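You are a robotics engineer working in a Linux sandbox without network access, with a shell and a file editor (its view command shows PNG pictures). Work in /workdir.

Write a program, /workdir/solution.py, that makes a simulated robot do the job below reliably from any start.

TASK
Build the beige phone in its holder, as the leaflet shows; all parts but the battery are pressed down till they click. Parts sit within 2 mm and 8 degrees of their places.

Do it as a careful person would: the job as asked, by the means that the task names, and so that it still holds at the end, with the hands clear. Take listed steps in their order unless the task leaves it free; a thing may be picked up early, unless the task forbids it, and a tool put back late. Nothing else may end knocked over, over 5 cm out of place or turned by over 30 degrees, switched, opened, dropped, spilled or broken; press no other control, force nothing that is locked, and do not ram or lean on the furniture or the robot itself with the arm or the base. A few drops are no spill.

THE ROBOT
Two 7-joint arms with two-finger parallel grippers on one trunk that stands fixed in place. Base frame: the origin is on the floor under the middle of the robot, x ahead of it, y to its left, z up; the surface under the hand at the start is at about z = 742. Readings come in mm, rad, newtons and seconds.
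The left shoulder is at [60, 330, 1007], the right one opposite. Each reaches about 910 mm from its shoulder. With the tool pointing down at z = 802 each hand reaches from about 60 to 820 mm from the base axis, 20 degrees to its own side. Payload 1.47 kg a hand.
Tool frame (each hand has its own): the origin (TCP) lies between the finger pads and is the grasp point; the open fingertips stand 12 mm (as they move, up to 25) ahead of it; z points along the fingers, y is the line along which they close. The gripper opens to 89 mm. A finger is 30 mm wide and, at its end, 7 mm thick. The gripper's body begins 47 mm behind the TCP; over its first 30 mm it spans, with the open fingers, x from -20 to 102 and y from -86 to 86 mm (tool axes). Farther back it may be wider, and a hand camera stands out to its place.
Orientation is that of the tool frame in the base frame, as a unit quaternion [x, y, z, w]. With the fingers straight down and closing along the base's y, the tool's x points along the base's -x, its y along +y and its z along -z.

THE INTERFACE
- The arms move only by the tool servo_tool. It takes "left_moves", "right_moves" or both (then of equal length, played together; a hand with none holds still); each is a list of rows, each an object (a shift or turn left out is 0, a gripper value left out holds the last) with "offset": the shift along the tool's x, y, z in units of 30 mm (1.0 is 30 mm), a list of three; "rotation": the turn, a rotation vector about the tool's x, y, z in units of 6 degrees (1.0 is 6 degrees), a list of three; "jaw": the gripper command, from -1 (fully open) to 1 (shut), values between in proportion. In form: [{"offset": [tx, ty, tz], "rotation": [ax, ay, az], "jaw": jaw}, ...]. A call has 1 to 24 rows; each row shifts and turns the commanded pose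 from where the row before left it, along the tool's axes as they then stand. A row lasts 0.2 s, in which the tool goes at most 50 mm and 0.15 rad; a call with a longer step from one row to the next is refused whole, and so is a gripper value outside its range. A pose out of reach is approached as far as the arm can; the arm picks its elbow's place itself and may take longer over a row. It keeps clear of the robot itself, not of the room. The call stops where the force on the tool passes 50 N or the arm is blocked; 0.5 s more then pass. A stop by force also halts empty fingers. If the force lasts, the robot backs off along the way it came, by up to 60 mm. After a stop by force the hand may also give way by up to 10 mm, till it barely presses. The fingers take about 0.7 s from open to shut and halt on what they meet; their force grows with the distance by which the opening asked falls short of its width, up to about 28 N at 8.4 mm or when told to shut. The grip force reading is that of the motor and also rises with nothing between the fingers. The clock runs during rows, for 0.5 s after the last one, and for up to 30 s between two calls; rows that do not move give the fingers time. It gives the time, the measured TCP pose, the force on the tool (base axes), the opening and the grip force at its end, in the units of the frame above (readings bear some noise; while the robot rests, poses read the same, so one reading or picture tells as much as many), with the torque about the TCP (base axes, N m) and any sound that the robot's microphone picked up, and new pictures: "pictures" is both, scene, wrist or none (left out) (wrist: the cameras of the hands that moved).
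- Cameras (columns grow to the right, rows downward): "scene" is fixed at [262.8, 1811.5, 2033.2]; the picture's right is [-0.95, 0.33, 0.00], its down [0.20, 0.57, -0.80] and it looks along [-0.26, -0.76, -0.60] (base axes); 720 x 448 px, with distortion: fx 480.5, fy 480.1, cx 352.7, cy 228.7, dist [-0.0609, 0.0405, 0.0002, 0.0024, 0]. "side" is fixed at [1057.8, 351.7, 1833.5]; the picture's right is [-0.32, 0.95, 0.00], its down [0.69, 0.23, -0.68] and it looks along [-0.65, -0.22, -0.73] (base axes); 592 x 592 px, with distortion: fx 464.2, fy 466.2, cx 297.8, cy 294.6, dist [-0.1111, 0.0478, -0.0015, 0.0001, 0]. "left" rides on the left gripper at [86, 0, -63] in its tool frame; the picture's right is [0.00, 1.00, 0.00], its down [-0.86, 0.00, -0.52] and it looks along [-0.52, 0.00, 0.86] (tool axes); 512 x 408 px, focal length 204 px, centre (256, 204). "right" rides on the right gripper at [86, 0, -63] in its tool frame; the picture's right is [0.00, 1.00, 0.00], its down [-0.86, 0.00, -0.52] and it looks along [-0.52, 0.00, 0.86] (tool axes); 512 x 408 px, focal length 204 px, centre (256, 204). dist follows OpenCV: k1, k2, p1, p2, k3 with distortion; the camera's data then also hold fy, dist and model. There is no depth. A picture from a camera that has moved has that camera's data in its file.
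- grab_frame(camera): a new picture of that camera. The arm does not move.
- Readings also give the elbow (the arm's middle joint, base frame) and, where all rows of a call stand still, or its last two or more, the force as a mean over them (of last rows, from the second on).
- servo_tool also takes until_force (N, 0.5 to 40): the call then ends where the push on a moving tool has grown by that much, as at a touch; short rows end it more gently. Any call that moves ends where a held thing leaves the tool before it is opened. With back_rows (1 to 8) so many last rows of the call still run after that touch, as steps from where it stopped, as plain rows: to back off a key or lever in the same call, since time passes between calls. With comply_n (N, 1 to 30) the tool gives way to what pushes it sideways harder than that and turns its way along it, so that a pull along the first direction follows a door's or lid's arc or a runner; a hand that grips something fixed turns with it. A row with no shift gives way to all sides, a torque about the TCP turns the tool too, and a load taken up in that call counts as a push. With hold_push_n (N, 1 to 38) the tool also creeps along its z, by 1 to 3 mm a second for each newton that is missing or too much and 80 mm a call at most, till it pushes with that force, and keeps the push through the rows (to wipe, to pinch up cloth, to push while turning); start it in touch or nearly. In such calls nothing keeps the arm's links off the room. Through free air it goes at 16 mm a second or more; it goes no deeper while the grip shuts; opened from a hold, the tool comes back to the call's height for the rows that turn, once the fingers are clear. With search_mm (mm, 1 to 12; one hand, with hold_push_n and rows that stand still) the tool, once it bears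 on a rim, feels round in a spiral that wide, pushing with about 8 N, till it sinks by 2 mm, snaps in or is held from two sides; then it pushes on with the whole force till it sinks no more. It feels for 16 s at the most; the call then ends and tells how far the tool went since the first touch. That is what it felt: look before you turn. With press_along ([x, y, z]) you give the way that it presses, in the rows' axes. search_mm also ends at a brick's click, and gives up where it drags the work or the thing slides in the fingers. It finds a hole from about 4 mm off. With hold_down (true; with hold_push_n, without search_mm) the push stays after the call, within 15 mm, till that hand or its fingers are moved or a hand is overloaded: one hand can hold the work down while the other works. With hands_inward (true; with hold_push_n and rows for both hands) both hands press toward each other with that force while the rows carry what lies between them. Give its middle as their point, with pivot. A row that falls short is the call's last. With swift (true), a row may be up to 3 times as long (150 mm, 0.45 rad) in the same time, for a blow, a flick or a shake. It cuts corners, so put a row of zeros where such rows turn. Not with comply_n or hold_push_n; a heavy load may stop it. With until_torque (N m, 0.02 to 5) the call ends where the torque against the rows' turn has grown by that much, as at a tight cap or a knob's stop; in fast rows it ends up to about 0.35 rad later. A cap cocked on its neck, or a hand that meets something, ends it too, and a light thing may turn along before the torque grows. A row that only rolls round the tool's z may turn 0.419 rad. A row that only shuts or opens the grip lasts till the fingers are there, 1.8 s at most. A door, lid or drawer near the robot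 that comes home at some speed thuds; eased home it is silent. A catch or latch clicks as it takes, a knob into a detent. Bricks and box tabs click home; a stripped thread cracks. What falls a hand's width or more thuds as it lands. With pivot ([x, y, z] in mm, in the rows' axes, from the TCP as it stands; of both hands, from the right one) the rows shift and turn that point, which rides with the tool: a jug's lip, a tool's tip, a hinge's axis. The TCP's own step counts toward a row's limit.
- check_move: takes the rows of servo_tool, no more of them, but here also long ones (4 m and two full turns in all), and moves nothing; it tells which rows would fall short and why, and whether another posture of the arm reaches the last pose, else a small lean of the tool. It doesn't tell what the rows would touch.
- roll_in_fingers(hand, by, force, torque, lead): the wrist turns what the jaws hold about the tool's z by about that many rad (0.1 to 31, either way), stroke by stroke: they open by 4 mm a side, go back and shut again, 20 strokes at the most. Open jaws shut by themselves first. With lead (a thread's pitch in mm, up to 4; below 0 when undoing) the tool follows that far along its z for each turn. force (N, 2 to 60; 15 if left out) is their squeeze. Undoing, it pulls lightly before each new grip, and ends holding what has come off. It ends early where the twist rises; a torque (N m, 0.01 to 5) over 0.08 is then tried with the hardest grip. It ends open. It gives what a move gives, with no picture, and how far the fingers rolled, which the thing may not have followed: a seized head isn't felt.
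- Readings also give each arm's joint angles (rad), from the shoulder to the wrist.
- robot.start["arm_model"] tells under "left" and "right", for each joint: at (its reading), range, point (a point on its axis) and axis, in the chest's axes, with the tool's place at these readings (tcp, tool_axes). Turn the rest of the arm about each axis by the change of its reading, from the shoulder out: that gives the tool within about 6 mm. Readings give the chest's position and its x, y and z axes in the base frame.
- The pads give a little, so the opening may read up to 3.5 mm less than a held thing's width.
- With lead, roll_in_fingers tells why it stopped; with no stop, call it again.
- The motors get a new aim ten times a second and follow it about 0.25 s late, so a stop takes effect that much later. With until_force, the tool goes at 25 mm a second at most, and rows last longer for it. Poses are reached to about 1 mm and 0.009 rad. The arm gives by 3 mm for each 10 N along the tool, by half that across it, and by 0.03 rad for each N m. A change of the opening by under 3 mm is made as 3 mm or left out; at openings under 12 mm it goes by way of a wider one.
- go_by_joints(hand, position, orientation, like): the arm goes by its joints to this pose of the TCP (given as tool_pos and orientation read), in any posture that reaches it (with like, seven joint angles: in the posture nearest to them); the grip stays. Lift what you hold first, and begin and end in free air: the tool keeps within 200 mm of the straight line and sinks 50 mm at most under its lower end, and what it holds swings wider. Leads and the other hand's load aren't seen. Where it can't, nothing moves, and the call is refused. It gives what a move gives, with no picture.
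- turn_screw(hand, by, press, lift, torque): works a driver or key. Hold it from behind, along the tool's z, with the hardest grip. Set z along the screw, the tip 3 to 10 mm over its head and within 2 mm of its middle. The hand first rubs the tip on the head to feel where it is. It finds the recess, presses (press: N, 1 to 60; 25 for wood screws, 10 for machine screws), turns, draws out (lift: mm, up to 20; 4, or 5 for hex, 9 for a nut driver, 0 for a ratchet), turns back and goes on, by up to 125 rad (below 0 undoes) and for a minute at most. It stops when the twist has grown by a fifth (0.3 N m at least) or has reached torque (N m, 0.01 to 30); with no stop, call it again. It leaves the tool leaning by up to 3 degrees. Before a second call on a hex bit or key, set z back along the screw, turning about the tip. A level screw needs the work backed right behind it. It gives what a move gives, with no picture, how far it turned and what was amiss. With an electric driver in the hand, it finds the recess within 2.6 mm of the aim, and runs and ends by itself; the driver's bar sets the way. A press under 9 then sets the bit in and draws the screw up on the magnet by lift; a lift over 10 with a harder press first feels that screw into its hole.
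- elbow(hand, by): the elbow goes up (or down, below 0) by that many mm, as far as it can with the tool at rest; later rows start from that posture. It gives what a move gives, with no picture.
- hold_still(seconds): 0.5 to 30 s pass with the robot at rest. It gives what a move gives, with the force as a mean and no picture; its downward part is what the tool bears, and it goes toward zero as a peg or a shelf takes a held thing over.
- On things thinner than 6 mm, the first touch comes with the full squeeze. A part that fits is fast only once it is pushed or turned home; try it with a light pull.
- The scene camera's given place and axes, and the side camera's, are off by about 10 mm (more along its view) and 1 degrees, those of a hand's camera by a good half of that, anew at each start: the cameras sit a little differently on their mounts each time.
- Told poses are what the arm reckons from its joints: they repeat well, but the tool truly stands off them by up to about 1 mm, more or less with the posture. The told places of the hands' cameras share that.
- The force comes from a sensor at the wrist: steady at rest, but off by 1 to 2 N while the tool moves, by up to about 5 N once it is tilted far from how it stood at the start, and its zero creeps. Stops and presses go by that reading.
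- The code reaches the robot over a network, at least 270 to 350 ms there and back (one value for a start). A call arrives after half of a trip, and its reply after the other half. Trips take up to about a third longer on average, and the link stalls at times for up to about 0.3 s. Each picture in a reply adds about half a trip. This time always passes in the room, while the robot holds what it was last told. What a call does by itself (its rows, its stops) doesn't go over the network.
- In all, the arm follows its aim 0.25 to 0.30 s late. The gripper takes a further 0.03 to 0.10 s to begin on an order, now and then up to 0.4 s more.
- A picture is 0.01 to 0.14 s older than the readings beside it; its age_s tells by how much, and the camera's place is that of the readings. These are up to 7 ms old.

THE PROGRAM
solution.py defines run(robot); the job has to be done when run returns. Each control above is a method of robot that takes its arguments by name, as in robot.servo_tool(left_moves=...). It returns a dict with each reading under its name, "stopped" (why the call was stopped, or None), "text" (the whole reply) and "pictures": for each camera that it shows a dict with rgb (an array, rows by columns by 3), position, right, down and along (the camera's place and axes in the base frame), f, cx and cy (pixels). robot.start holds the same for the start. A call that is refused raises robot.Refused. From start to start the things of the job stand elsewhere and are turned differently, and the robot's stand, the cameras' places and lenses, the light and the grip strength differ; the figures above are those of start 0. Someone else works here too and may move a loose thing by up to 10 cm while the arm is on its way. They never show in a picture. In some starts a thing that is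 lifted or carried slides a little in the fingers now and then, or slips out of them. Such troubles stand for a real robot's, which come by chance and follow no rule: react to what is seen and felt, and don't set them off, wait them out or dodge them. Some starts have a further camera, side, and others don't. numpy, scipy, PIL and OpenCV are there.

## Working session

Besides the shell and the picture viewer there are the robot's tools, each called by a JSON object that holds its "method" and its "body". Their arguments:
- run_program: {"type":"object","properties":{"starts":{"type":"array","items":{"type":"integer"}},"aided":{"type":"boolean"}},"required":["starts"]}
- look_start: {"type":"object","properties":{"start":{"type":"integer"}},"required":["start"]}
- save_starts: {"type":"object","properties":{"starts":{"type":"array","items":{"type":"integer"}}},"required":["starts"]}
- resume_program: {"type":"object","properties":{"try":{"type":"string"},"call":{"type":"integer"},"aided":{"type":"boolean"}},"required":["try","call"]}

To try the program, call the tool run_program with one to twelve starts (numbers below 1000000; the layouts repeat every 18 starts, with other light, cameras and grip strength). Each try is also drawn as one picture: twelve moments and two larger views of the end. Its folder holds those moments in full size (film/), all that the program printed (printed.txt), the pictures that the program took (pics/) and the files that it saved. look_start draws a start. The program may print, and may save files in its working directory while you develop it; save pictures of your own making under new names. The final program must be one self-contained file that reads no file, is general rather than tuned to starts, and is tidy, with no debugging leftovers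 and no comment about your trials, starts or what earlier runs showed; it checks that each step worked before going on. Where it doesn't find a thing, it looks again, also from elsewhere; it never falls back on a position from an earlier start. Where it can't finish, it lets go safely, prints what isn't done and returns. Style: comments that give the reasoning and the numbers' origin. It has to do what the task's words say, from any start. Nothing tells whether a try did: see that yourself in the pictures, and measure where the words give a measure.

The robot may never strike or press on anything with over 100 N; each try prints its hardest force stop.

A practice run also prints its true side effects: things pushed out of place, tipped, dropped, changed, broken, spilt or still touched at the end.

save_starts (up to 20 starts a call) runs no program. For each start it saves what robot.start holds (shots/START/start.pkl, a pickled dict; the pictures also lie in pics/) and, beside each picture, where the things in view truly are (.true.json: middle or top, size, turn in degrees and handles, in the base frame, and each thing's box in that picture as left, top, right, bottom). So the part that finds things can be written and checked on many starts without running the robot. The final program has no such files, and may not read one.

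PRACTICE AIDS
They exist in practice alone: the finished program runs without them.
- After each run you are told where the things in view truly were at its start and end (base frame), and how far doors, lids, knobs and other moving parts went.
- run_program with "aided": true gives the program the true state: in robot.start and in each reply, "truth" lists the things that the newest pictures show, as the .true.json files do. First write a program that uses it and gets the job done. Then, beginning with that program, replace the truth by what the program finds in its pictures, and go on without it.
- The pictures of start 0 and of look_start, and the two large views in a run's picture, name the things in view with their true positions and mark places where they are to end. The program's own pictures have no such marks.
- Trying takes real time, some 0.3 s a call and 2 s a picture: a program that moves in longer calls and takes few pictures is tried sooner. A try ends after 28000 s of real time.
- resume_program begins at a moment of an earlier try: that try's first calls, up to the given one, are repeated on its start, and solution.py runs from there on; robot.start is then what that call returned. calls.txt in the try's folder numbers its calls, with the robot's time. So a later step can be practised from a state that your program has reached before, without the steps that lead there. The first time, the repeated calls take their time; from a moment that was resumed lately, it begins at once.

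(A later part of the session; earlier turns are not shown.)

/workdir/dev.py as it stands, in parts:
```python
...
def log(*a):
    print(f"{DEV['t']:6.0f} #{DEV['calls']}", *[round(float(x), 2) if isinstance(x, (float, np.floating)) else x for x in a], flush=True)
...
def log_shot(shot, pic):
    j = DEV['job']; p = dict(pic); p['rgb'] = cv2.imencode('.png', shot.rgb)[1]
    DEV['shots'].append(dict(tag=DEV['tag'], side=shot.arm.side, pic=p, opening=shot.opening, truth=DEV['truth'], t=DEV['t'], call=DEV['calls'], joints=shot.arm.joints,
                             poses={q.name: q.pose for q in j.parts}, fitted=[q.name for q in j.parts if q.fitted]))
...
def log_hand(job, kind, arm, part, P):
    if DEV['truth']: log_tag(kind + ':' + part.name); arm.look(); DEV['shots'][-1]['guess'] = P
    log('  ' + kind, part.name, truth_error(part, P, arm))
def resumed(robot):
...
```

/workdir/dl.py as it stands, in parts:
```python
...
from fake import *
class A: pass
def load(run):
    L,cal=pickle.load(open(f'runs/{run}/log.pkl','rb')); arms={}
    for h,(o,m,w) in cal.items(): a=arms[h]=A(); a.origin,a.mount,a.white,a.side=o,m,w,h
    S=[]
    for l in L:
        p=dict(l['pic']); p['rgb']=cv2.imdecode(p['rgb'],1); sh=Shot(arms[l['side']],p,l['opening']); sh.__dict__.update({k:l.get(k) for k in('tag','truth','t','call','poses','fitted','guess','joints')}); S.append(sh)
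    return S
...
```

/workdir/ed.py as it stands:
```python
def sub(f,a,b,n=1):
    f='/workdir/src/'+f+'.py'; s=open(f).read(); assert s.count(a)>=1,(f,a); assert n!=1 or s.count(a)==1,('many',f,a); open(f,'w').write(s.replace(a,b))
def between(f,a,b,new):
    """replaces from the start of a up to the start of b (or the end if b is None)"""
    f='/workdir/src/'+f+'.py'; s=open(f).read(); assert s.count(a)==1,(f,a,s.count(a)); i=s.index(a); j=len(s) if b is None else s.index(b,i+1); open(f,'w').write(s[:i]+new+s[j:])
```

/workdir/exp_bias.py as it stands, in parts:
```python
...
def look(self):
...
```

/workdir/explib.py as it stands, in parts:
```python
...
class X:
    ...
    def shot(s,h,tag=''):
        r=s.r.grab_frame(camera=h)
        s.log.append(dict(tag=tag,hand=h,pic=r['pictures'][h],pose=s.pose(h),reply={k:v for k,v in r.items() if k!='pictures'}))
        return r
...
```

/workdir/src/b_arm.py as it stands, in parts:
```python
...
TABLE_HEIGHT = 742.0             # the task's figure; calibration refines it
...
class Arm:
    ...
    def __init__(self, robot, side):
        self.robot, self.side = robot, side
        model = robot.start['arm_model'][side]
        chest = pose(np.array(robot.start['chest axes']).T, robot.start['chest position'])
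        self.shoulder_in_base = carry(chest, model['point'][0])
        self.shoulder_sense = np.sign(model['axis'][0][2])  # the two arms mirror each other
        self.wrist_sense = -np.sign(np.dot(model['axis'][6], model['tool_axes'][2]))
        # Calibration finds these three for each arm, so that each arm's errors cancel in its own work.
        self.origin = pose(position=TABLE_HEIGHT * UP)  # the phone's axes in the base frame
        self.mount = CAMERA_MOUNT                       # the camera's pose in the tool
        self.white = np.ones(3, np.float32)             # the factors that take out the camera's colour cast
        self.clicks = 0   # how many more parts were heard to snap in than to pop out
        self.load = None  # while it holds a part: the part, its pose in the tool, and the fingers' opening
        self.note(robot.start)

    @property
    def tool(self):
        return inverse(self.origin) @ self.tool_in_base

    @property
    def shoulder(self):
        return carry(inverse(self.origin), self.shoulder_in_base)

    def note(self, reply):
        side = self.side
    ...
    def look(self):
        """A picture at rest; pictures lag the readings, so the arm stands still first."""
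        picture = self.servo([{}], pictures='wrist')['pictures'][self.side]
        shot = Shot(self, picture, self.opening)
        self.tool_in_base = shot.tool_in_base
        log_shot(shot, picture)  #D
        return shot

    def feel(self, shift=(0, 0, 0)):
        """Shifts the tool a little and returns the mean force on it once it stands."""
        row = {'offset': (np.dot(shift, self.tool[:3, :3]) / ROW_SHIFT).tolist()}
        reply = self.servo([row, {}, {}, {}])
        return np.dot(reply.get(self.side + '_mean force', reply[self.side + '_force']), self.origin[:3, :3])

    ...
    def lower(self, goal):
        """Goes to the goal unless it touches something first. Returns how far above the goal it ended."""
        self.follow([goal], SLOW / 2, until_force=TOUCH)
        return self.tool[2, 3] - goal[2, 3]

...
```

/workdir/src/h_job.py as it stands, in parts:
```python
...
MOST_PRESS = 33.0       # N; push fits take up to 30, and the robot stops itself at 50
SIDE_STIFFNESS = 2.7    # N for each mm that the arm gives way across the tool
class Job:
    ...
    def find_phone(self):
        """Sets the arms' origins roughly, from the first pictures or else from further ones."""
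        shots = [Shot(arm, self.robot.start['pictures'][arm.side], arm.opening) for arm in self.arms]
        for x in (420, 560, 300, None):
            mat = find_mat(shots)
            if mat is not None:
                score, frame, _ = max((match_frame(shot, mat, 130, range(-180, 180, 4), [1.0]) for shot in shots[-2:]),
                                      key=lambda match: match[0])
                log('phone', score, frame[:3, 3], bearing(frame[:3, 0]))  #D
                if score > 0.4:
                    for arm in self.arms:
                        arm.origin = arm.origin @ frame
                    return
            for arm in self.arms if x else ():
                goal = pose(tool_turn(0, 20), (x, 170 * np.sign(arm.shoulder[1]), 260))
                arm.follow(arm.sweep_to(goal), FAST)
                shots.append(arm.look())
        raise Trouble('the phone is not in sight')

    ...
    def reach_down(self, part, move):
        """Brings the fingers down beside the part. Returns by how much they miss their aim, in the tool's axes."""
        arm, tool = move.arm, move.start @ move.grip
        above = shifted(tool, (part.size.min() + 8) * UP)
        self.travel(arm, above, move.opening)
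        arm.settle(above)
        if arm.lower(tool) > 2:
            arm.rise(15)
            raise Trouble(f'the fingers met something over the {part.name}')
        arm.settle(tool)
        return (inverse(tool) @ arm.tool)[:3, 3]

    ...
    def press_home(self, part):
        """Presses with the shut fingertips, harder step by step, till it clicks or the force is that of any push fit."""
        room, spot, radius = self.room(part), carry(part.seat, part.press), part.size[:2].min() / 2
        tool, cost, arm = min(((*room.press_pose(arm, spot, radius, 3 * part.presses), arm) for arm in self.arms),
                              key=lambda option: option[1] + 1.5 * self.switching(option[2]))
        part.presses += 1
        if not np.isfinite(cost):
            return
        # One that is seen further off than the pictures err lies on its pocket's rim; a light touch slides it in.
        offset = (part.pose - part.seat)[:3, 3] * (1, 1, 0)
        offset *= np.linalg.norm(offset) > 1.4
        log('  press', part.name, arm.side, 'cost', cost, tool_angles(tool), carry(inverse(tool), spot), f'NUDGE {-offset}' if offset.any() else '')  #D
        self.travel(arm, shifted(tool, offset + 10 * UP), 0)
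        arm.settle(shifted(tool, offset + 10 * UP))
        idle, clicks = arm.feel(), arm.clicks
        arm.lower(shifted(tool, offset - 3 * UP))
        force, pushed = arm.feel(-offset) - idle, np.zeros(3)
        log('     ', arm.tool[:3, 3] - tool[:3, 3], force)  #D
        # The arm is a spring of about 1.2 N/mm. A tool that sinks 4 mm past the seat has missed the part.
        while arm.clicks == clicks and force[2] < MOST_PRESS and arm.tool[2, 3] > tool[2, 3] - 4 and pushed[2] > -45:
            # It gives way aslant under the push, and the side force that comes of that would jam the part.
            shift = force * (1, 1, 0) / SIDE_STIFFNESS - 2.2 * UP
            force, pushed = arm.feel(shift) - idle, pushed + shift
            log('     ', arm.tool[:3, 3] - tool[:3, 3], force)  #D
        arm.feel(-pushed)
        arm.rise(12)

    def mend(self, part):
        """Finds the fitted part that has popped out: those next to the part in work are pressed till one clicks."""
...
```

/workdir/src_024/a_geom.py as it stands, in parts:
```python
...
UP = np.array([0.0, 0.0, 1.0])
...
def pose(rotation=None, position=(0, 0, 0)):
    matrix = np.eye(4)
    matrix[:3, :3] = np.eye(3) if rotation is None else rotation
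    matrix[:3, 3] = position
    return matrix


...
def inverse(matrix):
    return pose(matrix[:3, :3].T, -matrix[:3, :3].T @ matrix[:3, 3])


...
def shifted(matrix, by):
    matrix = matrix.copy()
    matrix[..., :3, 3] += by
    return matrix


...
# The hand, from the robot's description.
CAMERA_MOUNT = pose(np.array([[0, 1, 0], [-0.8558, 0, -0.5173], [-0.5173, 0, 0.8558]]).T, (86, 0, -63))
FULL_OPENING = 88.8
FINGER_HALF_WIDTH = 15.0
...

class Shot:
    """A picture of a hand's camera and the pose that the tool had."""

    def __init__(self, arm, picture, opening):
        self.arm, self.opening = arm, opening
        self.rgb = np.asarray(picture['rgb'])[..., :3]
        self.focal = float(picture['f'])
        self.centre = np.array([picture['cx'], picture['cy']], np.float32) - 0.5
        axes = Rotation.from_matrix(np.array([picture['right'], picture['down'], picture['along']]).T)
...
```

```bash
cd /workdir; python3 - <<'E'
from ed import *
sub('a_geom', '''CAMERA_MOUNT = pose(np.array([[0, 1, 0], [-0.8558, 0, -0.5173], [-0.5173, 0, 0.8558]]).T, (86, 0, -63))
''', '')
between('a_geom', 'class Shot:', '    @property\n    def tool(self)', '''def told_camera(picture):
    axes = Rotation.from_matrix(np.array([picture['right'], picture['down'], picture['along']]).T)
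    return pose(axes.as_matrix(), picture['position'])


class Shot:
    """A picture of a hand's camera, taken at rest, and the pose that the tool had."""

    def __init__(self, arm, picture):
        self.arm, self.opening = arm, arm.opening
        self.rgb = np.asarray(picture['rgb'])[..., :3]
        self.focal = float(picture['f'])
        self.centre = np.array([picture['cx'], picture['cy']], np.float32) - 0.5
        # The camera's told axes have one digit more than the tool's reading.
        self.tool_in_base = pose(told_camera(picture)[:3, :3] @ arm.told_mount[:3, :3].T, arm.tool_in_base[:3, 3])

''')
between('b_arm', '        # Calibration finds these three', '    @property\n    def tool(self)', '''        self.clicks = 0   # how many more parts were heard to snap in than to pop out
        self.load = None  # while it holds a part: the part, its pose in the tool, and the fingers' opening
        self.note(robot.start)
        self.told_mount = inverse(self.tool_in_base) @ told_camera(robot.start['pictures'][side])
        # Calibration finds these three for each arm, so that each arm's errors cancel in its own work.
        self.origin = pose(position=TABLE_HEIGHT * UP)  # the phone's axes in the base frame
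        self.mount = self.told_mount                    # the camera's pose in the tool
        self.white = np.ones(3, np.float32)             # the factors that take out the camera's colour cast

''')
sub('b_arm', '''        shot = Shot(self, picture, self.opening)
        self.tool_in_base = shot.tool_in_base
''', '''        shot = Shot(self, picture)
''')
sub('h_job', "Shot(arm, self.robot.start['pictures'][arm.side], arm.opening)", "Shot(arm, self.robot.start['pictures'][arm.side])")
sub('h_job', '''            arm.look()
            tips =''', '''            arm.feel()
            tips =''')
s=open('dev.py').read()
s=s.replace("opening=shot.opening, truth","opening=shot.opening, tool=shot.tool_in_base, truth"); open('dev.py','w').write(s)
s=open('dl.py').read()
s=s.replace("sh=Shot(arms[l['side']],p,l['opening']);","a=arms[l['side']]; a.opening=l['opening']; a.told_mount=OLD_MOUNT; a.tool_in_base=told_camera(p)@inverse(OLD_MOUNT); sh=Shot(a,p); sh.tool_in_base=l.get('tool',sh.tool_in_base);")
s=s.replace("class A: pass","class A: pass\nOLD_MOUNT=pose(np.array([[0, 1, 0], [-0.8558, 0, -0.5173], [-0.5173, 0, 0.8558]]).T, (86, 0, -63))"); open('dl.py','w').write(s)
E
grep -n "Shot(" src/*
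for d in runs/027_*; do echo $d; grep -B3 "  press " $d/out.txt | grep -A3 "close " | grep "close\|  press" | sed 's/^ *[0-9]* #[0-9]* *//; s/ score.*//; s/ cost [0-9.]* / /' | tr -s ' ' | paste - - | awk '{print}' | cut -c1-150 | grep NUDGE; done
```

```text
src/b_arm.py:65:        shot = Shot(self, picture)
src/h_job.py:101:        shots = [Shot(arm, self.robot.start['pictures'][arm.side]) for arm in self.arms]
runs/027_start109
runs/027_start110
close vibration motor [-30. -59.2 25.3] -63 t0	press vibration motor right [90. 0. -0.] [ 0. 2.5 24.5] NUDGE [ 2.1 -0.3 -0. ]
close vibration motor [-29.3 -59.3 24.8] -56 t0	press vibration motor right [-90. 0. -0.] [ 0. -2.5 24.5] NUDGE [ 1.4 -0.2 -0. ]
runs/027_start111
runs/027_start113
runs/027_start114
runs/027_start115
close port board [ 2.2 -60.2 24.8] -1 t0	press port board right [-90. 0. -0.] [ 0. -0. 24.5] NUDGE [-0.7 -2.8 -0. ]
close port board [ 1.7 -60.4 24.7] 0 t0	press port board right [-90. 0. -0.] [ 0. -0. 24.5] NUDGE [-0.2 -2.6 -0. ]
runs/027_start116
close camera window [-22.7 53. 33.5] 0 t5	press camera window right [60. 0. 9.] [ 0. 6. 24.5] NUDGE [-0.3 1.9 -0. ]
runs/027_start120
```

```bash
cd /workdir; sed -n '/MOVE port board/,/FITTED port/p' runs/027_start115/out.txt | cut -c1-170 | sed 's/  */ /g' | head -90
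```

```text
 233 #94 MOVE port board right cost 4.02 w 24 pick [-71. -16. -2.] put [-90. -21. -0.] tw 127 86 tip [0. 4.7 5.3] goal [ 1.5 -63. 25.1] 0
 243 #99 grip port board miss [-0.5 -0.2 0.2] width 24.1 / 24
 243 #99 draw out [-0.3 -0.9 -0. ] 23.11
 254 #104 touch off [-0.1 0.2 0.6] spare 4.52 depth 4.0
 254 #104 down port board 
 257 #106 STATE port board
 267 #112 close port board [ 2.2 -60.2 24.8] -1 t0 score 2.8 exp 2.8 other 2.8 mark 
 267 #112 press port board right cost 0.16 [-90. 0. -0.] [ 0. -0. 24.5] NUDGE [-0.7 -2.8 -0. ]
 279 #119 [0.2 0.2 1.7] [0.1 0.2 0. ]
 281 #120 [-0.1 0.2 1. ] [0.2 0.2 2.3]
 283 #121 [-0.2 0.2 0.9] [2. 0.1 5. ]
 284 #122 [-0.2 0.2 0.8] [2.3 0.1 8.2]
 286 #123 [-0.1 0.3 0.8] [ 1.2 0.3 10. ]
 288 #124 [-0.1 0.3 0.7] [ 3.1 0.2 12.9]
 290 #125 [0. 0.2 0.7] [ 0.2 0.5 14.2]
 291 #126 [0.1 0.3 0.6] [ 1.8 -0.5 16.9]
 293 #127 [0. 0.2 0.6] [ 3.8 0.2 19.7]
 294 #128 [0.2 0.2 0.5] [ 0.5 -0.5 20.4]
 296 #129 [0.1 0.2 0.5] [ 3.3 0.2 24.4]
 298 #130 [0.2 0.2 0.5] [ 2.7 -0.6 26.3]
 300 #131 [0.4 0.1 0.4] [ 2.2 -0.5 28.2]
 301 #132 [0.4 0.1 0.4] [ 2. 0.4 30.1]
 303 #133 [0.5 0. 0.4] [ 1. -0.5 31.9]
 305 #134 [0.6 0. 0.3] [ 1.6 0.3 35.4]
 308 #136 STATE port board
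 320 #142 close port board [ 1.7 -60.4 24.7] 0 t0 score 2.4 exp 2.4 other 2.4 mark 
 320 #142 press port board right cost 0.94 [-90. 0. -0.] [ 0. -0. 24.5] NUDGE [-0.2 -2.6 -0. ]
 332 #149 [-0.1 0.1 1. ] [0. 0.2 0.2]
 334 #150 [-0.5 0.2 0.8] [0.9 0.1 2.7]
 336 #151 [-0.5 0.2 0.7] [1.3 0.2 4.9]
 337 #152 [-0.5 0.2 0.6] [3.1 0. 7.7]
 339 #153 [-0.3 0.2 0.5] [ 2.8 0.2 10.7]
 340 #154 [-0.2 0.2 0.5] [-0.1 0.4 11.9]
 342 #155 [-0.2 0.2 0.4] [ 3.8 0.1 15.2]
 344 #156 [-0.1 0.2 0.4] [ 1.1 0.3 16.8]
 345 #157 [-0.1 0.2 0.3] [ 2.7 -0.7 19.5]
 347 #158 [0. 0.1 0.3] [ 2.1 0.2 21.2]
 349 #159 [0.1 0.2 0.3] [ 1.2 -0.6 22.7]
 350 #160 [0.2 0.1 0.2] [ 1.8 0.4 25.9]
 352 #161 [0.2 0.2 0.2] [ 3.7 -0.6 28.8]
 354 #162 [0.4 0.2 0.2] [ 0.8 -0.6 29.8]
 355 #163 [0.3 0.1 0.1] [ 2.7 0.2 32.5]
 357 #164 [0.4 0.1 0.1] [ 1.8 -0.6 34.7]
 360 #166 STATE port board
 370 #171 close port board [ 1.4 -60.4 24.7] -1 t0 score 2.4 exp 2.4 other 2.4 mark 
 370 #171 MOVE port board right cost 0.23 w 24 pick [-91. 0. -0.] put [-90. 0. -0.] tw 93 93 tip [-0. -5.3 0. ] goal [ 1.5 -63. 25. ] 0
 380 #176 grip port board miss [-0.1 -0. -0.6] width 24.4 / 24
 387 #180 touch off [-1. -0.4 0.4] spare 4.4 depth 4.0
 387 #180 down port board 
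 390 #182 STATE port board
 400 #188 close port board [ 1.7 -63.1 24.7] 1 t0 score 2.8 exp 2.8 other 2.8 mark 
 400 #188 press port board right cost 0.16 [-90. 0. -0.] [ 0. -0. 24.5] 
 411 #193 [ 0.2 -1. 1.5] [0.2 0.2 0.5]
 412 #194 [-0.5 -0.5 1.5] [0.5 0.2 2.6]
 414 #195 [-0.5 -0.5 1.4] [0.9 0.2 4.8]
 416 #196 [-0.5 -0.5 1.3] [2.8 0.2 7.7]
 417 #197 [-0.3 -0.5 1.2] [ 1.7 -0.5 9.5]
 419 #198 HEARD snap
 419 #198 [-0.1 -0.8 0.2] [ 1. 0.3 10.4]
 422 #200 FITTED port board 
```

```bash
cd /workdir; python3 - <<'E'
from ed import *
between('h_job', "        idle, clicks = arm.feel(), arm.clicks", "        arm.feel(-pushed)", '''        idle, clicks = arm.feel(), arm.clicks
        arm.lower(shifted(tool, offset - 3 * UP))
        force, pushed = arm.feel() - idle, np.zeros(3)
        log('     ', arm.tool[:3, 3] - tool[:3, 3], force)  #D
        # The arm is a spring of about 1.2 N/mm. A tool that sinks 4 mm past the seat has missed the part.
        while arm.clicks == clicks and force[2] < MOST_PRESS and arm.tool[2, 3] > tool[2, 3] - 4 and pushed[2] > -45:
            if offset.any() and force[2] > 1.5:
                force, offset = arm.feel(-1.2 * offset) - idle, 0 * offset  # a fifth more, as the arm gives
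                log('      slid', arm.tool[:3, 3] - tool[:3, 3], force)  #D
            # It gives way aslant under the push, and the side force that comes of that would jam the part.
            shift = force * (1, 1, 0) / SIDE_STIFFNESS - 2.2 * UP
            force, pushed = arm.feel(shift) - idle, pushed + shift
            log('     ', arm.tool[:3, 3] - tool[:3, 3], force)  #D
''')
sub('h_job', "        if arm.lower(tool) > 2:\n", "        if arm.lower(tool) > 2 + part.misses / 2:  # if it keeps touching that low, it is the mat that it touches\n")
E
grep -h "MOVE earpiece\|MOVE camera window\|MOVE flex" runs/027_*/out.txt | sed 's/  */ /g' | cut -c1-110
```

```text
 492 #219 MOVE earpiece left cost 1.01 w 8 pick [-179. -0. -0.] put [180. 0. -0.] tw 72 67 tip [ 1.5 -0. 1.5] 
 1108 #522 MOVE flex cable left cost 11.0 w 13 pick [81. 60. -0.] put [60. 60. -0.] tw -67 -99 tip [-0. 38.8 1
 1153 #541 MOVE flex cable left cost 1.39 w 14 pick [60. 0. -0.] put [90. 0. -0.] tw -73 -26 tip [-0. 0. 1.] g
 1474 #700 MOVE camera window left cost 0.35 w 19 pick [87. 6. -0.] put [90. 6. -0.] tw -43 -27 tip [-0. -0.2 
 473 #210 MOVE earpiece right cost 0.97 w 8 pick [152. 0. -0.] put [180. 0. -0.] tw 1 25 tip [-1.5 0. 1.5] goa
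 1032 #490 MOVE flex cable right cost 4.94 w 13 pick [-93. 3. -0.] put [90. 3. -0.] tw 97 -68 tip [ 0. 55.3 0.
 1478 #692 MOVE camera window right cost 2.03 w 19 pick [-128. 0. -0.] put [90. 0. -0.] tw 53 -67 tip [ 0. -0.
 471 #212 MOVE earpiece left cost 0.97 w 8 pick [154. 0. -0.] put [180. 0. -0.] tw 53 71 tip [-1.5 0. 1.5] goa
 1010 #475 MOVE flex cable left cost 20.98 w None pick [60. 0. -0.] put [60. 0. -0.] tw -69 -70 tip [ 20.1 -29
 1053 #491 MOVE flex cable left cost 1.9 w 14 pick [101. -2. -1.] put [90. -3. -0.] tw -32 -22 tip [-0. -7.6 1
 1361 #645 MOVE camera window left cost 4.08 w 19 pick [ 95. -12. 0.] put [100. 6. -0.] tw -19 -13 tip [0. 1.6
 1395 #663 MOVE camera window left cost 1.0 w 38 pick [-170. -0. -0.] put [180. 0. -0.] tw 78 68 tip [ 0. 0. -
 584 #269 MOVE earpiece left cost 3.47 w 16 pick [75. -0. -0.] put [40. 66. -0.] tw -26 -96 tip [-0. -4. 16.] 
 623 #288 MOVE earpiece right cost 1.73 w 8 pick [131. 6. -0.] put [180. 6. -0.] tw -49 19 tip [ 4.5 -0. 2.5] 
 1163 #570 MOVE flex cable left cost 8.62 w 13 pick [97. 4. 10.] put [90. 3. -0.] tw -17 -19 tip [ -0. -61.3 0
 1465 #730 MOVE camera window left cost 1.52 w 38 pick [173. 12. -0.] put [180. 12. -0.] tw 51 73 tip [ 4.7 -0
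 435 #199 MOVE earpiece right cost 0.97 w 8 pick [164. -0. -0.] put [180. 0. -0.] tw -10 17 tip [-1.5 0. 1.5] 
 1153 #559 MOVE flex cable left cost 1.39 w 14 pick [86. 0. -0.] put [90. 0. -0.] tw -30 -13 tip [-0. 0. 1.] g
 1456 #713 MOVE camera window left cost 0.0 w 38 pick [175. 0. -0.] put [180. 0. -0.] tw 65 76 tip [ 0. 0. -1.
 1494 #730 MOVE camera window left cost 2.23 w 19 pick [40. 0. -0.] put [90. 0. -0.] tw -74 -14 tip [ 0. 9. -0
 598 #286 MOVE earpiece left cost 0.97 w 8 pick [-177. 0. -0.] put [180. 0. -0.] tw 86 72 tip [ 1.5 -0. 1.5] g
 1080 #539 MOVE flex cable left cost 1.39 w 14 pick [94. -0. -0.] put [90. 0. -0.] tw 5 -22 tip [ 0. -0. 1.] g
 1452 #727 MOVE camera window left cost 4.21 w 38 pick [167. 23. 0.] put [180. 0. -0.] tw 64 66 tip [-7.5 0. -
 1489 #746 MOVE camera window left cost 1.0 w 38 pick [-180. 0. -0.] put [180. 0. -0.] tw 67 68 tip [-0. -0. -
 524 #245 MOVE earpiece right cost 1.5 w 8 pick [179. 0. -0.] put [180. 0. -0.] tw 28 28 tip [ 9. -0. 1.5] goa
 1065 #526 MOVE flex cable left cost 7.96 w 13 pick [95. 30. -0.] put [90. 30. -0.] tw -20 -16 tip [ -0. -58.4
 1404 #689 MOVE camera window right cost 2.03 w 19 pick [-104. 6. 1.] put [90. 18. -0.] tw 86 -71 tip [0. 3. 1
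 1496 #735 MOVE camera window right cost 4.73 w 19 pick [103. 28. 1.] put [90. 24. -0.] tw -60 -72 tip [ 0. 13
 669 #335 MOVE earpiece left cost 1.15 w 8 pick [ 7. 0. -0.] put [-0. 0. -0.] tw -42 -61 tip [ 1.5 -0. 1.5] go
 1184 #609 MOVE flex cable left cost 4.87 w 14 pick [62. -1. -5.] put [90. -3. -0.] tw -7 33 tip [ 0. 21.1 1.6
 1482 #764 MOVE camera window left cost 0.0 w 38 pick [-12. 0. -0.] put [-0. 0. -0.] tw -64 -63 tip [ 0. 0. -1
```

```bash
cd /workdir; cat src/e_vision.py src/f_search.py
```

```text
# ---------------------------------------------------------------------------------------------
# Finding parts. A guess at a part's pose scores by how much better the part's paints explain the
# pixels that it covers than what is known to lie behind it, and by the contrast along its edges.
# ---------------------------------------------------------------------------------------------
RANDOM = np.random.default_rng(0)
ODD_COLOUR = -4.0   # log-likelihood of a colour that fits nothing: 1 pixel in 5, spread over all colours
FAINT_EDGE = 0.1    # squared slope of the faintest edge that matters (black on black); the grain's is 0.02
SHEEN = 5.25        # the lightness of a grey of 180, which the holder's sheen reaches
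EDGE_WORTH = 6.0    # a millimetre of sharp edge counts as this much log-likelihood times mm2
EDGE_ZERO = np.array([0, 125, 0], np.float32)


def tints(rgb):
    """Lightness, red against green, and green against blue. The 10 keeps the grain of dark pixels in bounds."""
    mix = np.array([[1 / 3, 1 / 3, 1 / 3], [1, -1, 0], [0, 1, -1]], np.float32)
    return np.log(np.asarray(rgb, np.float32) + 10) @ mix.T


PAINT_TINTS = tints([paint[:3] for paint in PAINTS.values()])
PAINT_SPREADS = np.array([paint[3:] for paint in PAINTS.values()], np.float32)
PAINT_PEAKS = -np.log(PAINT_SPREADS.prod(1)) - 2.6


def paint_fit(colours, paints):
    """Log-likelihood of the colours under these paints; Student's t, since blur and shadow stray far."""
    misses = (colours - PAINT_TINTS.take(paints, 0)) / PAINT_SPREADS.take(paints, 0)
    squares = np.einsum('...i,...i', misses, misses)
    return np.maximum(PAINT_PEAKS[paints] - 4.5 * np.log1p(squares / 6), ODD_COLOUR)


def spread_over(count):
    """Evenly scattered points in the unit square (the R2 sequence)."""
    return (0.5 + np.arange(count)[:, None] * np.array([0.7548777, 0.5698403])) % 1


SIGHT_LINES = np.array([np.sqrt(1 - (2 * v - 1) ** 2) * towards(137.508 * i) + (2 * v - 1) * UP
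                        for i, v in enumerate((np.arange(300) + 0.5) / 300)], np.float32)


class Sketch:
    """About `count` points on the faces of some prisms, points on their edges, and from where each shows."""

    def __init__(self, prisms, count):
        self.prisms = prisms
        size = np.ptp(np.concatenate([prism.corners for prism in prisms]), axis=0)
        spacing = np.sqrt((size[0] * size[1] + size[2] * (size[0] + size[1])) / count)
        faces = [face for prism in prisms for face in self.face_points(prism, spacing)]
        self.points, self.normals, self.areas, self.paints = map(np.array, zip(*faces))
        self.shown = self.showing(self.points + 0.02 * self.normals)
        used = self.shown.any(0)
        self.points, self.normals, self.areas = (values[used].astype(np.float32)
                                                 for values in (self.points, self.normals, self.areas))
        self.paints, self.shown = self.paints[used], self.shown[:, used]
        edges = [edge for prism in prisms for edge in self.edge_points(prism, 1.5 * spacing)]
        self.edges, self.runs, outside = (np.array(values, np.float32) for values in zip(*edges))
        self.edges_shown = self.showing(outside)
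        corners = np.concatenate([prism.corners[::1 + len(prism.outline) // 8] for prism in prisms if prism.top - prism.foot > 0.3])
        self.hull = np.r_[corners, self.points[self.normals[:, 2] < 0][::2]].astype(np.float32)

    @staticmethod
    def face_points(prism, spacing):
        low, size = prism.outline.min(0), np.ptp(prism.outline, axis=0)
        spots = low + size * spread_over(max(6, int(size.prod() / spacing ** 2)))
        area = size.prod() / len(spots)
        for spot in spots[(spots @ prism.normals[2:, :2].T <= prism.offsets[2:]).all(1)]:
            yield (*spot, prism.top), UP, area, prism.paints[0]
            yield (*spot, prism.foot), -UP, area, prism.paints[1]
        height = prism.top - prism.foot
        for i, (start, end) in enumerate(zip(prism.outline, np.roll(prism.outline, -1, 0)) if height > 0.5 else ()):
            area = np.linalg.norm(end - start) * height
            spots = spread_over(int(np.ceil(area / spacing ** 2 / 1.5)))
            for along, up in spots:
                yield ((*(start + along * (end - start)), prism.foot + up * height), prism.normals[2 + i],
                       area / len(spots), prism.paints[2 + i])

    @staticmethod
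    def edge_points(prism, spacing):
        foot, top = prism.corners.reshape(2, -1, 3)
        lines = list(zip(top, np.roll(top, -1, 0)))
        if prism.top - prism.foot > 1.5:
            lines += list(zip(foot, np.roll(foot, -1, 0))) + (list(zip(foot, top)) if len(top) == 4 else [])
        for start, end in lines:
            count = int(np.ceil(np.linalg.norm(end - start) / spacing))
            for along in (np.arange(count) + 0.5) / count:
                point = start + along * (end - start)
                yield point, (end - start) / count, point + 0.01 * np.sign(point - prism.corners.mean(0))

    def showing(self, points):
        return np.array([np.all([np.isinf(prism.cast(points, line[None])[0]) for prism in self.prisms], 0)
                         for line in SIGHT_LINES])


class View:
    """A shot with its colours evened out and its edges drawn, ready to judge guesses."""

    def __init__(self, shot):
        self.shot, self.camera = shot, shot.camera
        rgb = shot.rgb * shot.arm.white
        paint, depth = draw(shot, [(BENCH, np.eye(4)), (hand_shape(shot.opening), shot.tool)])
        self.bare = paint, depth + 1.2  # the frame is drawn without its pockets, and what sits in them has to show
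        self.behind = np.pad(tints(rgb * (125 / self.light(rgb))[..., None]), ((0, 0), (0, 0), (0, 1)))
        self.colours = self.behind[..., :3]  # the fourth channel tells how well what is known explains them
        # The edge map is the colours' structure tensor at twice the size, each edge scaled to a peak near 1.
        fine = cv2.resize(cv2.GaussianBlur(np.sqrt(rgb + 10), (0, 0), 0.6), None, fx=2, fy=2,
                          interpolation=cv2.INTER_CUBIC)
        across, down = (cv2.Sobel(fine, cv2.CV_32F, *order, scale=0.25) for order in ((1, 0), (0, 1)))
        tensor = np.dstack([np.einsum('...i,...i', a, b) for a, b in ((across, across), (across, down), (down, down))])
        peak = cv2.dilate(tensor[..., 0] + tensor[..., 2], np.ones((5, 5)))
        tensor *= (0.5 / (peak + FAINT_EDGE) + 0.5 / (peak + 2))[..., None]
        self.edges = np.rint(250 * tensor + EDGE_ZERO).astype(np.uint8)  # bytes, since a survey holds many views
        # The holder's black plate shines in any grey, so grey and black parts on it show by their edges alone.
        holder = np.isin(paint, [PAINT_NAMES.index(name) for name in ('holder', 'holder_side', 'black_side')])
        holder = cv2.resize(cv2.dilate(holder.astype(np.float32), np.ones((3, 3))), rgb.shape[1::-1])
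        self.murk = holder * (self.colours[..., 0] < SHEEN) * (np.abs(self.colours[..., 1:]).max(-1) < 0.25)
        self.depth = self.plain = None

    def edges_at(self, pixels):
        return (sample(self.edges, 2 * pixels + 0.5) - EDGE_ZERO) / 250

    def light(self, rgb):
        """The mat's green near each pixel, which tells how brightly that part of the picture is lit."""
        small = cv2.resize(rgb, self.bare[0].shape[::-1], interpolation=cv2.INTER_AREA)
        mat = ((self.bare[0] == PAINT_NAMES.index('mat')) & is_mat_blue(small)).astype(np.float32)
        green = np.log(small[..., 1] + 1) * mat
        mean = (green.sum() + np.log(125)) / (mat.sum() + 1)
        near = (cv2.GaussianBlur(green, (0, 0), 12) + 0.02 * mean) / (cv2.GaussianBlur(mat, (0, 0), 12) + 0.02)
        return cv2.resize(np.exp(near).astype(np.float32), rgb.shape[1::-1])

    def expect(self, things):
        """Sets what is known to lie on the bench, as (prisms, pose) pairs."""
        paint, depth = draw(self.shot, things, self.bare)
        size, near = self.colours.shape[1::-1], np.ones((3, 3), np.uint8)
        # The drawing may be a pixel or two off, so the neighbouring paints may explain a pixel too.
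        self.behind[..., 3] = np.max([paint_fit(self.colours, cv2.resize(paints, size, interpolation=cv2.INTER_NEAREST))
                                      for paints in (paint, cv2.erode(paint, near), cv2.dilate(paint, near))], 0)
        # Nothing is known of the room beyond the table, so it counts as hidden.
        self.depth = cv2.resize(depth * (depth < 1000), size, interpolation=cv2.INTER_NEAREST)
        self.plain = cv2.resize((cv2.erode(paint, near) == cv2.dilate(paint, near)).astype(np.float32), size)

    def project(self, places, points):
        """For each pose and point its pixel, its depth, and whether nothing known hides it."""
        local = places[:, :3, :3] @ points.T + places[:, :3, 3:]
        depth = np.maximum(local[:, 2], 1)
        pixels = np.stack([local[:, i] * self.shot.focal / depth + self.shot.centre[i] for i in (0, 1)], -1)
        return pixels, depth, depth < sample(self.depth, pixels, cv2.INTER_NEAREST) + 1.0

    def score(self, sketch, poses):
        """For each pose, what its faces' colours and its edges say for it, in log-likelihood times mm2."""
        places = (inverse(self.camera) @ poses).astype(np.float32)
        eyes = -np.einsum('hji,hj->hi', places[:, :3, :3], places[:, :3, 3])
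        lines = (eyes @ SIGHT_LINES.T).argmax(1)
        shown = sketch.shown[lines]
        used = shown.any(0)
        points, normals = sketch.points[used], sketch.normals[used]
        pixels, depth, free = self.project(places, points)
        facing = (eyes @ normals.T - (points * normals).sum(1)) / np.linalg.norm(eyes, axis=1)[:, None]
        areas = np.maximum(facing, 0) * sketch.areas[used] * (shown[:, used] & free)
        seen = sample(self.behind, pixels)
        own = paint_fit(seen[..., :3], as_lit(sketch.paints[used], poses[:, 2, :3] @ normals.T))
        colour = areas * (own - seen[..., 3]) * (1 - sample(self.murk, pixels))
        pixels, depth, free = self.project(places, sketch.edges)
        runs = places[:, :3, :3] @ sketch.runs.T
        across, down = ((runs[:, i] - runs[:, 2] * (pixels[..., i] - self.shot.centre[i]) / self.shot.focal)
                        * (sketch.edges_shown[lines] & free) for i in (0, 1))
        tensor = self.edges_at(pixels)
        lengths = np.hypot(across, down)
        contrast = tensor[..., 0] * down ** 2 - 2 * tensor[..., 1] * across * down + tensor[..., 2] * across ** 2
        news = 0.3 + 0.7 * sample(self.plain, pixels)  # an edge where a known thing has one says little
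        by_chance = 0.2 - 0.12 * sample(self.murk, pixels)  # the contrast that an edge in the wrong place has
        return colour.sum(1) + EDGE_WORTH * (news * (contrast / (lengths + 1e-6) - by_chance * lengths)).sum(1)


def is_mat_blue(rgb):
    red, green, blue = np.moveaxis(rgb.astype(np.float32), -1, 0)
    return (red < 0.55 * green) & (green > 0.68 * blue) & (blue > 0.9 * green) & (blue > 45)


SEARCH_LOW, SEARCH_HIGH = np.array([-288, -235]), np.array([285, 200])  # the mat and a few cm round it
SURE_SCORE = 1.5  # parts score 4 to 8 on the mat, and about 2 on the frame or the holder; bare ground scores under 1


class Search:
    """Looks for one part in some views, given what else lies on the bench."""
    LEVEL = np.array([1, 1, 0.3, 0, 0, 1])  # which of x, y, z and the turns about them a climb may change
    FREE = np.ones(6)
    # The lowest that a part may lie: the frame without its overhang, and with the battery's pocket.
    FLOOR = Heights([(GROUND + [box(-29, 29, *along, 20, top, 'frame') for along, top in (
        ((-73, -50), RIM), ((-50, 28), POCKET_FLOOR), ((28, 73), RIM))], np.eye(4))]).grown(-1)
    LEANS = Rotation.from_rotvec([towards(way) * tilt for way in range(0, 360, 30) for tilt in (15, 30, 45)],
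                                 degrees=True).as_matrix()

    def __init__(self, part, views, things):
        self.part, self.views = part, views
        self.heights = Heights(things, BARE_BENCH).grown(1)
        self.coarse = max(1.5, part.size[:2].min() / 8)
        for view in views:
            view.expect(things)

    def settled(self, poses, sketch):
        """The poses raised out of the bench, or lowered till they lie on something."""
        least, most = (-heights.gaps(poses, sketch.hull) for heights in (self.FLOOR, self.heights))
        return shifted(poses, np.clip(0, least - 0.3, most + 0.3)[:, None] * UP)

    def shares(self, poses, count):
        """How much each view counts for each pose: the `count` nearest that have it in sight."""
        middles = poses[:, :3, :3] @ self.part.middle + poses[:, :3, 3]
        ring = self.part.size[:2].mean() / 2 * towards(np.arange(0, 360, 72)) + 3 * UP
        shares = []
        for view in self.views:
            in_sight = view.project(inverse(view.camera) @ poses_of(np.eye(3), middles), ring)[2].mean(1)
            line = view.camera[:3, 3] - middles
            shares.append(in_sight ** 3 * 1e4 * line[:, 2] / np.linalg.norm(line, axis=1) ** 3)
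        shares = np.array(shares)
        shares *= shares >= np.sort(shares, 0)[-min(count, len(shares))]
        return shares / (shares.sum(0) + 0.01)

    def raw_scores(self, poses, shares, sketch):
        total = np.zeros(len(poses))
        for view, share in zip(self.views, shares):
            for chunk in np.array_split(np.flatnonzero(share > 0), 1 + np.count_nonzero(share) // 2000):
                if len(chunk):
                    total[chunk] += share[chunk] * view.score(sketch, poses[chunk])
        return total

    def scores(self, poses, shares, sketch):
        """The scores for each mm2 of the part's outline, so that they mean much the same for all parts."""
        total = self.raw_scores(poses, shares, sketch)
        middles = poses[:, :3, :3] @ self.part.middle + poses[:, :3, 3]
        # On the holder's plate, what would score as well a little further along is only the holder's own edges.
        on = on_plate(middles) & self.part.small
        along = np.eye(3)[(np.abs(middles[on, 1]) < 80).astype(int)] * (self.part.size.max() + 3)
        beside = [self.raw_scores(shifted(poses[on], way * along), shares[:, on], sketch) for way in (-1, 1)]
        total[on] -= np.maximum(np.mean(beside, 0), 0)
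        total[on] *= 0.5 + 0.5 * np.abs(poses[on, 2, 2])  # those edges look most like a part on its side
        return total / self.part.area

    def climb(self, poses, sketch, freedom, first, last, rounds, tries=16):
        """Improves each pose by random steps that shrink from `first` to `last` mm. The best comes first."""
        poses = self.settled(np.array(poses), sketch)
        shares = self.shares(poses, 3)
        scores, index = self.scores(poses, shares, sketch), np.arange(len(poses))
        levers = np.r_[1, 1, 1, 2 / np.array([self.part.size[1], self.part.size[0], self.part.size[:2].max()])]
        for step in np.geomspace(first, last, rounds):
            count = len(poses) * tries
            steps = RANDOM.normal(size=(count, 6)) * step * freedom * levers * (RANDOM.random((count, 6)) < 0.6)
            tried = np.repeat(poses, tries, 0)
            tilts = Rotation.from_rotvec(steps[:, 3:] * (1, 1, 0)).as_matrix()
            turned = Rotation.from_rotvec(steps[:, 3:] * UP).as_matrix() @ tried[:, :3, :3] @ tilts
            tried[:, :3, 3] += steps[:, :3] + (tried[:, :3, :3] - turned) @ self.part.middle
            tried[:, :3, :3] = turned
            tried = self.settled(tried, sketch)
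            gained = self.scores(tried, np.repeat(shares, tries, 1), sketch).reshape(-1, tries)
            better = gained.max(1) > scores
            poses[better] = tried[index * tries + gained.argmax(1)][better]
            scores = np.maximum(scores, gained.max(1))
        order = np.argsort(-scores)
        return poses[order], scores[order]

    def spots(self, low, high):
        """The points between these bounds round which the views show most of the part's paints, unexplained."""
        step, width = 2.0, self.part.size[:2].min()
        grid = np.concatenate(np.meshgrid(*map(np.arange, low, high, (step, step)), [0.0]), -1)
        grid[..., 2] = self.heights.at(grid) + 3
        gains, weights = np.zeros((2, *grid.shape[:2]), np.float32)
        for view in self.views:
            pixels, _, free = view.project(inverse(view.camera)[None], grid.reshape(-1, 3))
            weight = free.reshape(gains.shape) * (150 / np.linalg.norm(grid - view.camera[:3, 3], axis=-1)) ** 6
            used = weight > 0.03
            pixels = pixels[0, used.ravel()]
            seen = sample(view.behind, pixels)
            own = np.max([paint_fit(seen[:, :3], paint) for paint in self.part.paints], 0)
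            edge = view.edges_at(pixels)[:, ::2].sum(1) * sample(view.plain, pixels)
            murk = sample(view.murk, pixels)
            gains[used] += weight[used] * (np.maximum(own - seen[:, 3], 0) * (1 - murk) + 8 * edge * ((own > 0) | (murk > 0)))
            weights[used] += weight[used]
        gains /= weights + 0.01
        line = np.ones((1, int(self.part.size.max() / step + 7) | 1))  # what is much longer than the part is not the part
        gains -= np.maximum(*(cv2.morphologyEx(gains, cv2.MORPH_OPEN, each) for each in (line, line.T)))
        # Taking off the wider surroundings, and sharpening the peaks, keeps large things from crowding the part out.
        patch = cv2.GaussianBlur(gains, (0, 0), width / step / 4) - 0.7 * cv2.GaussianBlur(gains, (0, 0), width / step)
        patch = 2 * patch - cv2.dilate(patch, np.ones((int(width / step) | 1,) * 2))
        stride = max(1, round(width / step / 5))
        patch, grid = patch[::stride, ::stride].ravel(), grid[::stride, ::stride].reshape(-1, 3)
        best = np.argsort(-patch)[:300]
        return grid[best[patch[best] > 0.2]]

    def guesses(self, spots, turns):
        return poses_of(turns, spots[:, None] - turns @ self.part.middle)

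    def best_apart(self, poses, scores, count):
        """The best poses that differ from each other."""
        kept, least = [], self.part.size[:2].min() / 3
        for candidate in poses[np.argsort(-scores)[:40 * count]]:
            if len(kept) < count and all(self.part.apart(candidate, other) > least for other in kept):
                kept.append(candidate)
        return np.array(kept)

    def polish(self, level, leaning):
        """The best of these level and these leaning poses, fitted finely, and its score."""
        part = self.part
        leaning = self.climb(leaning, part.fine, self.FREE, 1.0, 0.15, 16, 24)[0][0]
        # The free climb often ends level too, and nearer to the truth.
        level, level_scores = self.climb([*level, part.laid_flat(leaning)], part.finest, self.LEVEL, 0.5, 0.1, 10)
        leaning, leaning_scores = self.climb([leaning], part.finest, self.FREE, 0.5, 0.1, 14, 24)
        if leaning_scores[0] > level_scores[0] + 2 * part.size[:2].sum() / part.area:  # by chance it gains less
            return Find(leaning[0], leaning_scores[0])
        return Find(level[0], level_scores[0])

    def near(self, place):
        """The best fit close to this pose."""
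        part = self.part
        level = self.climb([part.laid_flat(place)] * 3, part.fine, self.LEVEL, 1.2, 0.15, 12)[0]
        return self.polish(level[:1], [place, level[0]])

    def within(self, low, high):
        """The best fit between these bounds, lying in any way."""
        part, spots = self.part, self.spots(low, high)
        if not len(spots):
            return NOT_FOUND
        poses = self.settled(self.guesses(spots, part.lies), part.rough)
        poses = self.best_apart(poses, self.scores(poses, self.shares(poses, 2), part.rough), 24)
        poses = self.best_apart(*self.climb(poses, part.rough, self.LEVEL, self.coarse, 0.7, 8), 6)
        level = self.climb(poses, part.fine, self.LEVEL, 0.8, 0.15, 10)[0]
        # A part may also lean on something, any way round.
        poses = np.concatenate([self.guesses(carry(each, [part.middle]), self.LEANS @ each[:3, :3]) for each in level[:4]])
        poses = np.r_[level[:2], self.climb(poses, part.rough, self.LEVEL, self.coarse, 1.0, 2, 8)[0][:14]]
        return self.polish(level[:2], self.climb(poses, part.rough, self.FREE, self.coarse, 0.6, 10)[0][:4])

    def anywhere(self):
        """The best fit on the bench. Behind the mat the leaflet's pictures look like parts, so that comes last."""
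        find = self.within(SEARCH_LOW, (SEARCH_HIGH[0], MAT_BOUNDS[3]))
        if find.score < 2 * SURE_SCORE:
            behind = self.within((SEARCH_LOW[0], MAT_BOUNDS[3]), SEARCH_HIGH)
            find = max(find, behind._replace(score=behind.score / 2), key=lambda each: each.score)
        return find

    def candidates(self):
        """Fits at several places, the likeliest first."""
        best = self.anywhere()
        if best.score > 2 * SURE_SCORE:
            yield best
        # On a thing of its own colour a part hardly scores, but it still makes a patch that nothing explains.
        finds, places = [best], []
        for spot in self.spots(SEARCH_LOW, (SEARCH_HIGH[0], MAT_BOUNDS[3]))[:, :2]:
            if len(places) < 8 and all(np.linalg.norm(spot - place) > 25 for place in places):
                places.append(spot)
                finds.append(self.within(spot - 15, spot + 15))
        yield from sorted((find for find in finds if find.score > SURE_SCORE / 5),
                          key=lambda find: -find.score * (2 + find.pose[2, 2]))  # most parts lie upright

    def mark_contrast(self, place):
        """By how much the part's mark differs in lightness from the ring round it, in the view that shows it best."""
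        x, y, radius = self.part.mark[:3]
        ring = towards(np.arange(0, 360, 20))
        points = (x, y, self.part.size[2]) + radius * np.concatenate([share * ring for share in (0.3, 0.6, 1.3, 1.55)])
        contrasts = [0.0]
        for view in self.views:
            camera = inverse(place) @ view.camera
            pixels, _, free = view.project(inverse(camera)[None], points)
            if camera[2, 3] > 0.5 * np.linalg.norm(camera[:3, 3]) and free.all():
                inner, outer = sample(view.behind, pixels)[..., 0].reshape(2, -1)
                contrasts.append(abs(inner.mean() - np.median(outer)))
        return max(contrasts)

    def right_way_round(self, find):
        """Parts look much alike turned round or over, and a climb does not get from the one way to the other."""
        part = self.part

        def best_turned(place, axis, *angles):
            twins = place @ pose(None, part.middle) @ poses_of(turn(axis, angles), np.zeros(3)) @ pose(None, -part.middle)
            poses, scores = self.climb(twins, part.finest, self.LEVEL, 0.8, 0.1, 14)
            return Find(poses[0], scores[0])

        if abs(find.pose[2, 2]) < 0.7:
            return find
        if part.period == 360:
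            find = best_turned(find.pose, 'z', 0, 90, 180, 270)
        if part.mark:
            twin = best_turned(find.pose, part.mark.axis, 180)
            # No mark in sight speaks for the side that would not show one.
            own, other = (self.mark_contrast(each.pose) if each.pose[2, 2] > 0 else part.mark.least for each in (find, twin))
            self.debug = [round(float(own), 2), round(float(other), 2)]  #D
            if other > own and other >= part.mark.least:
                return twin
        return find
```

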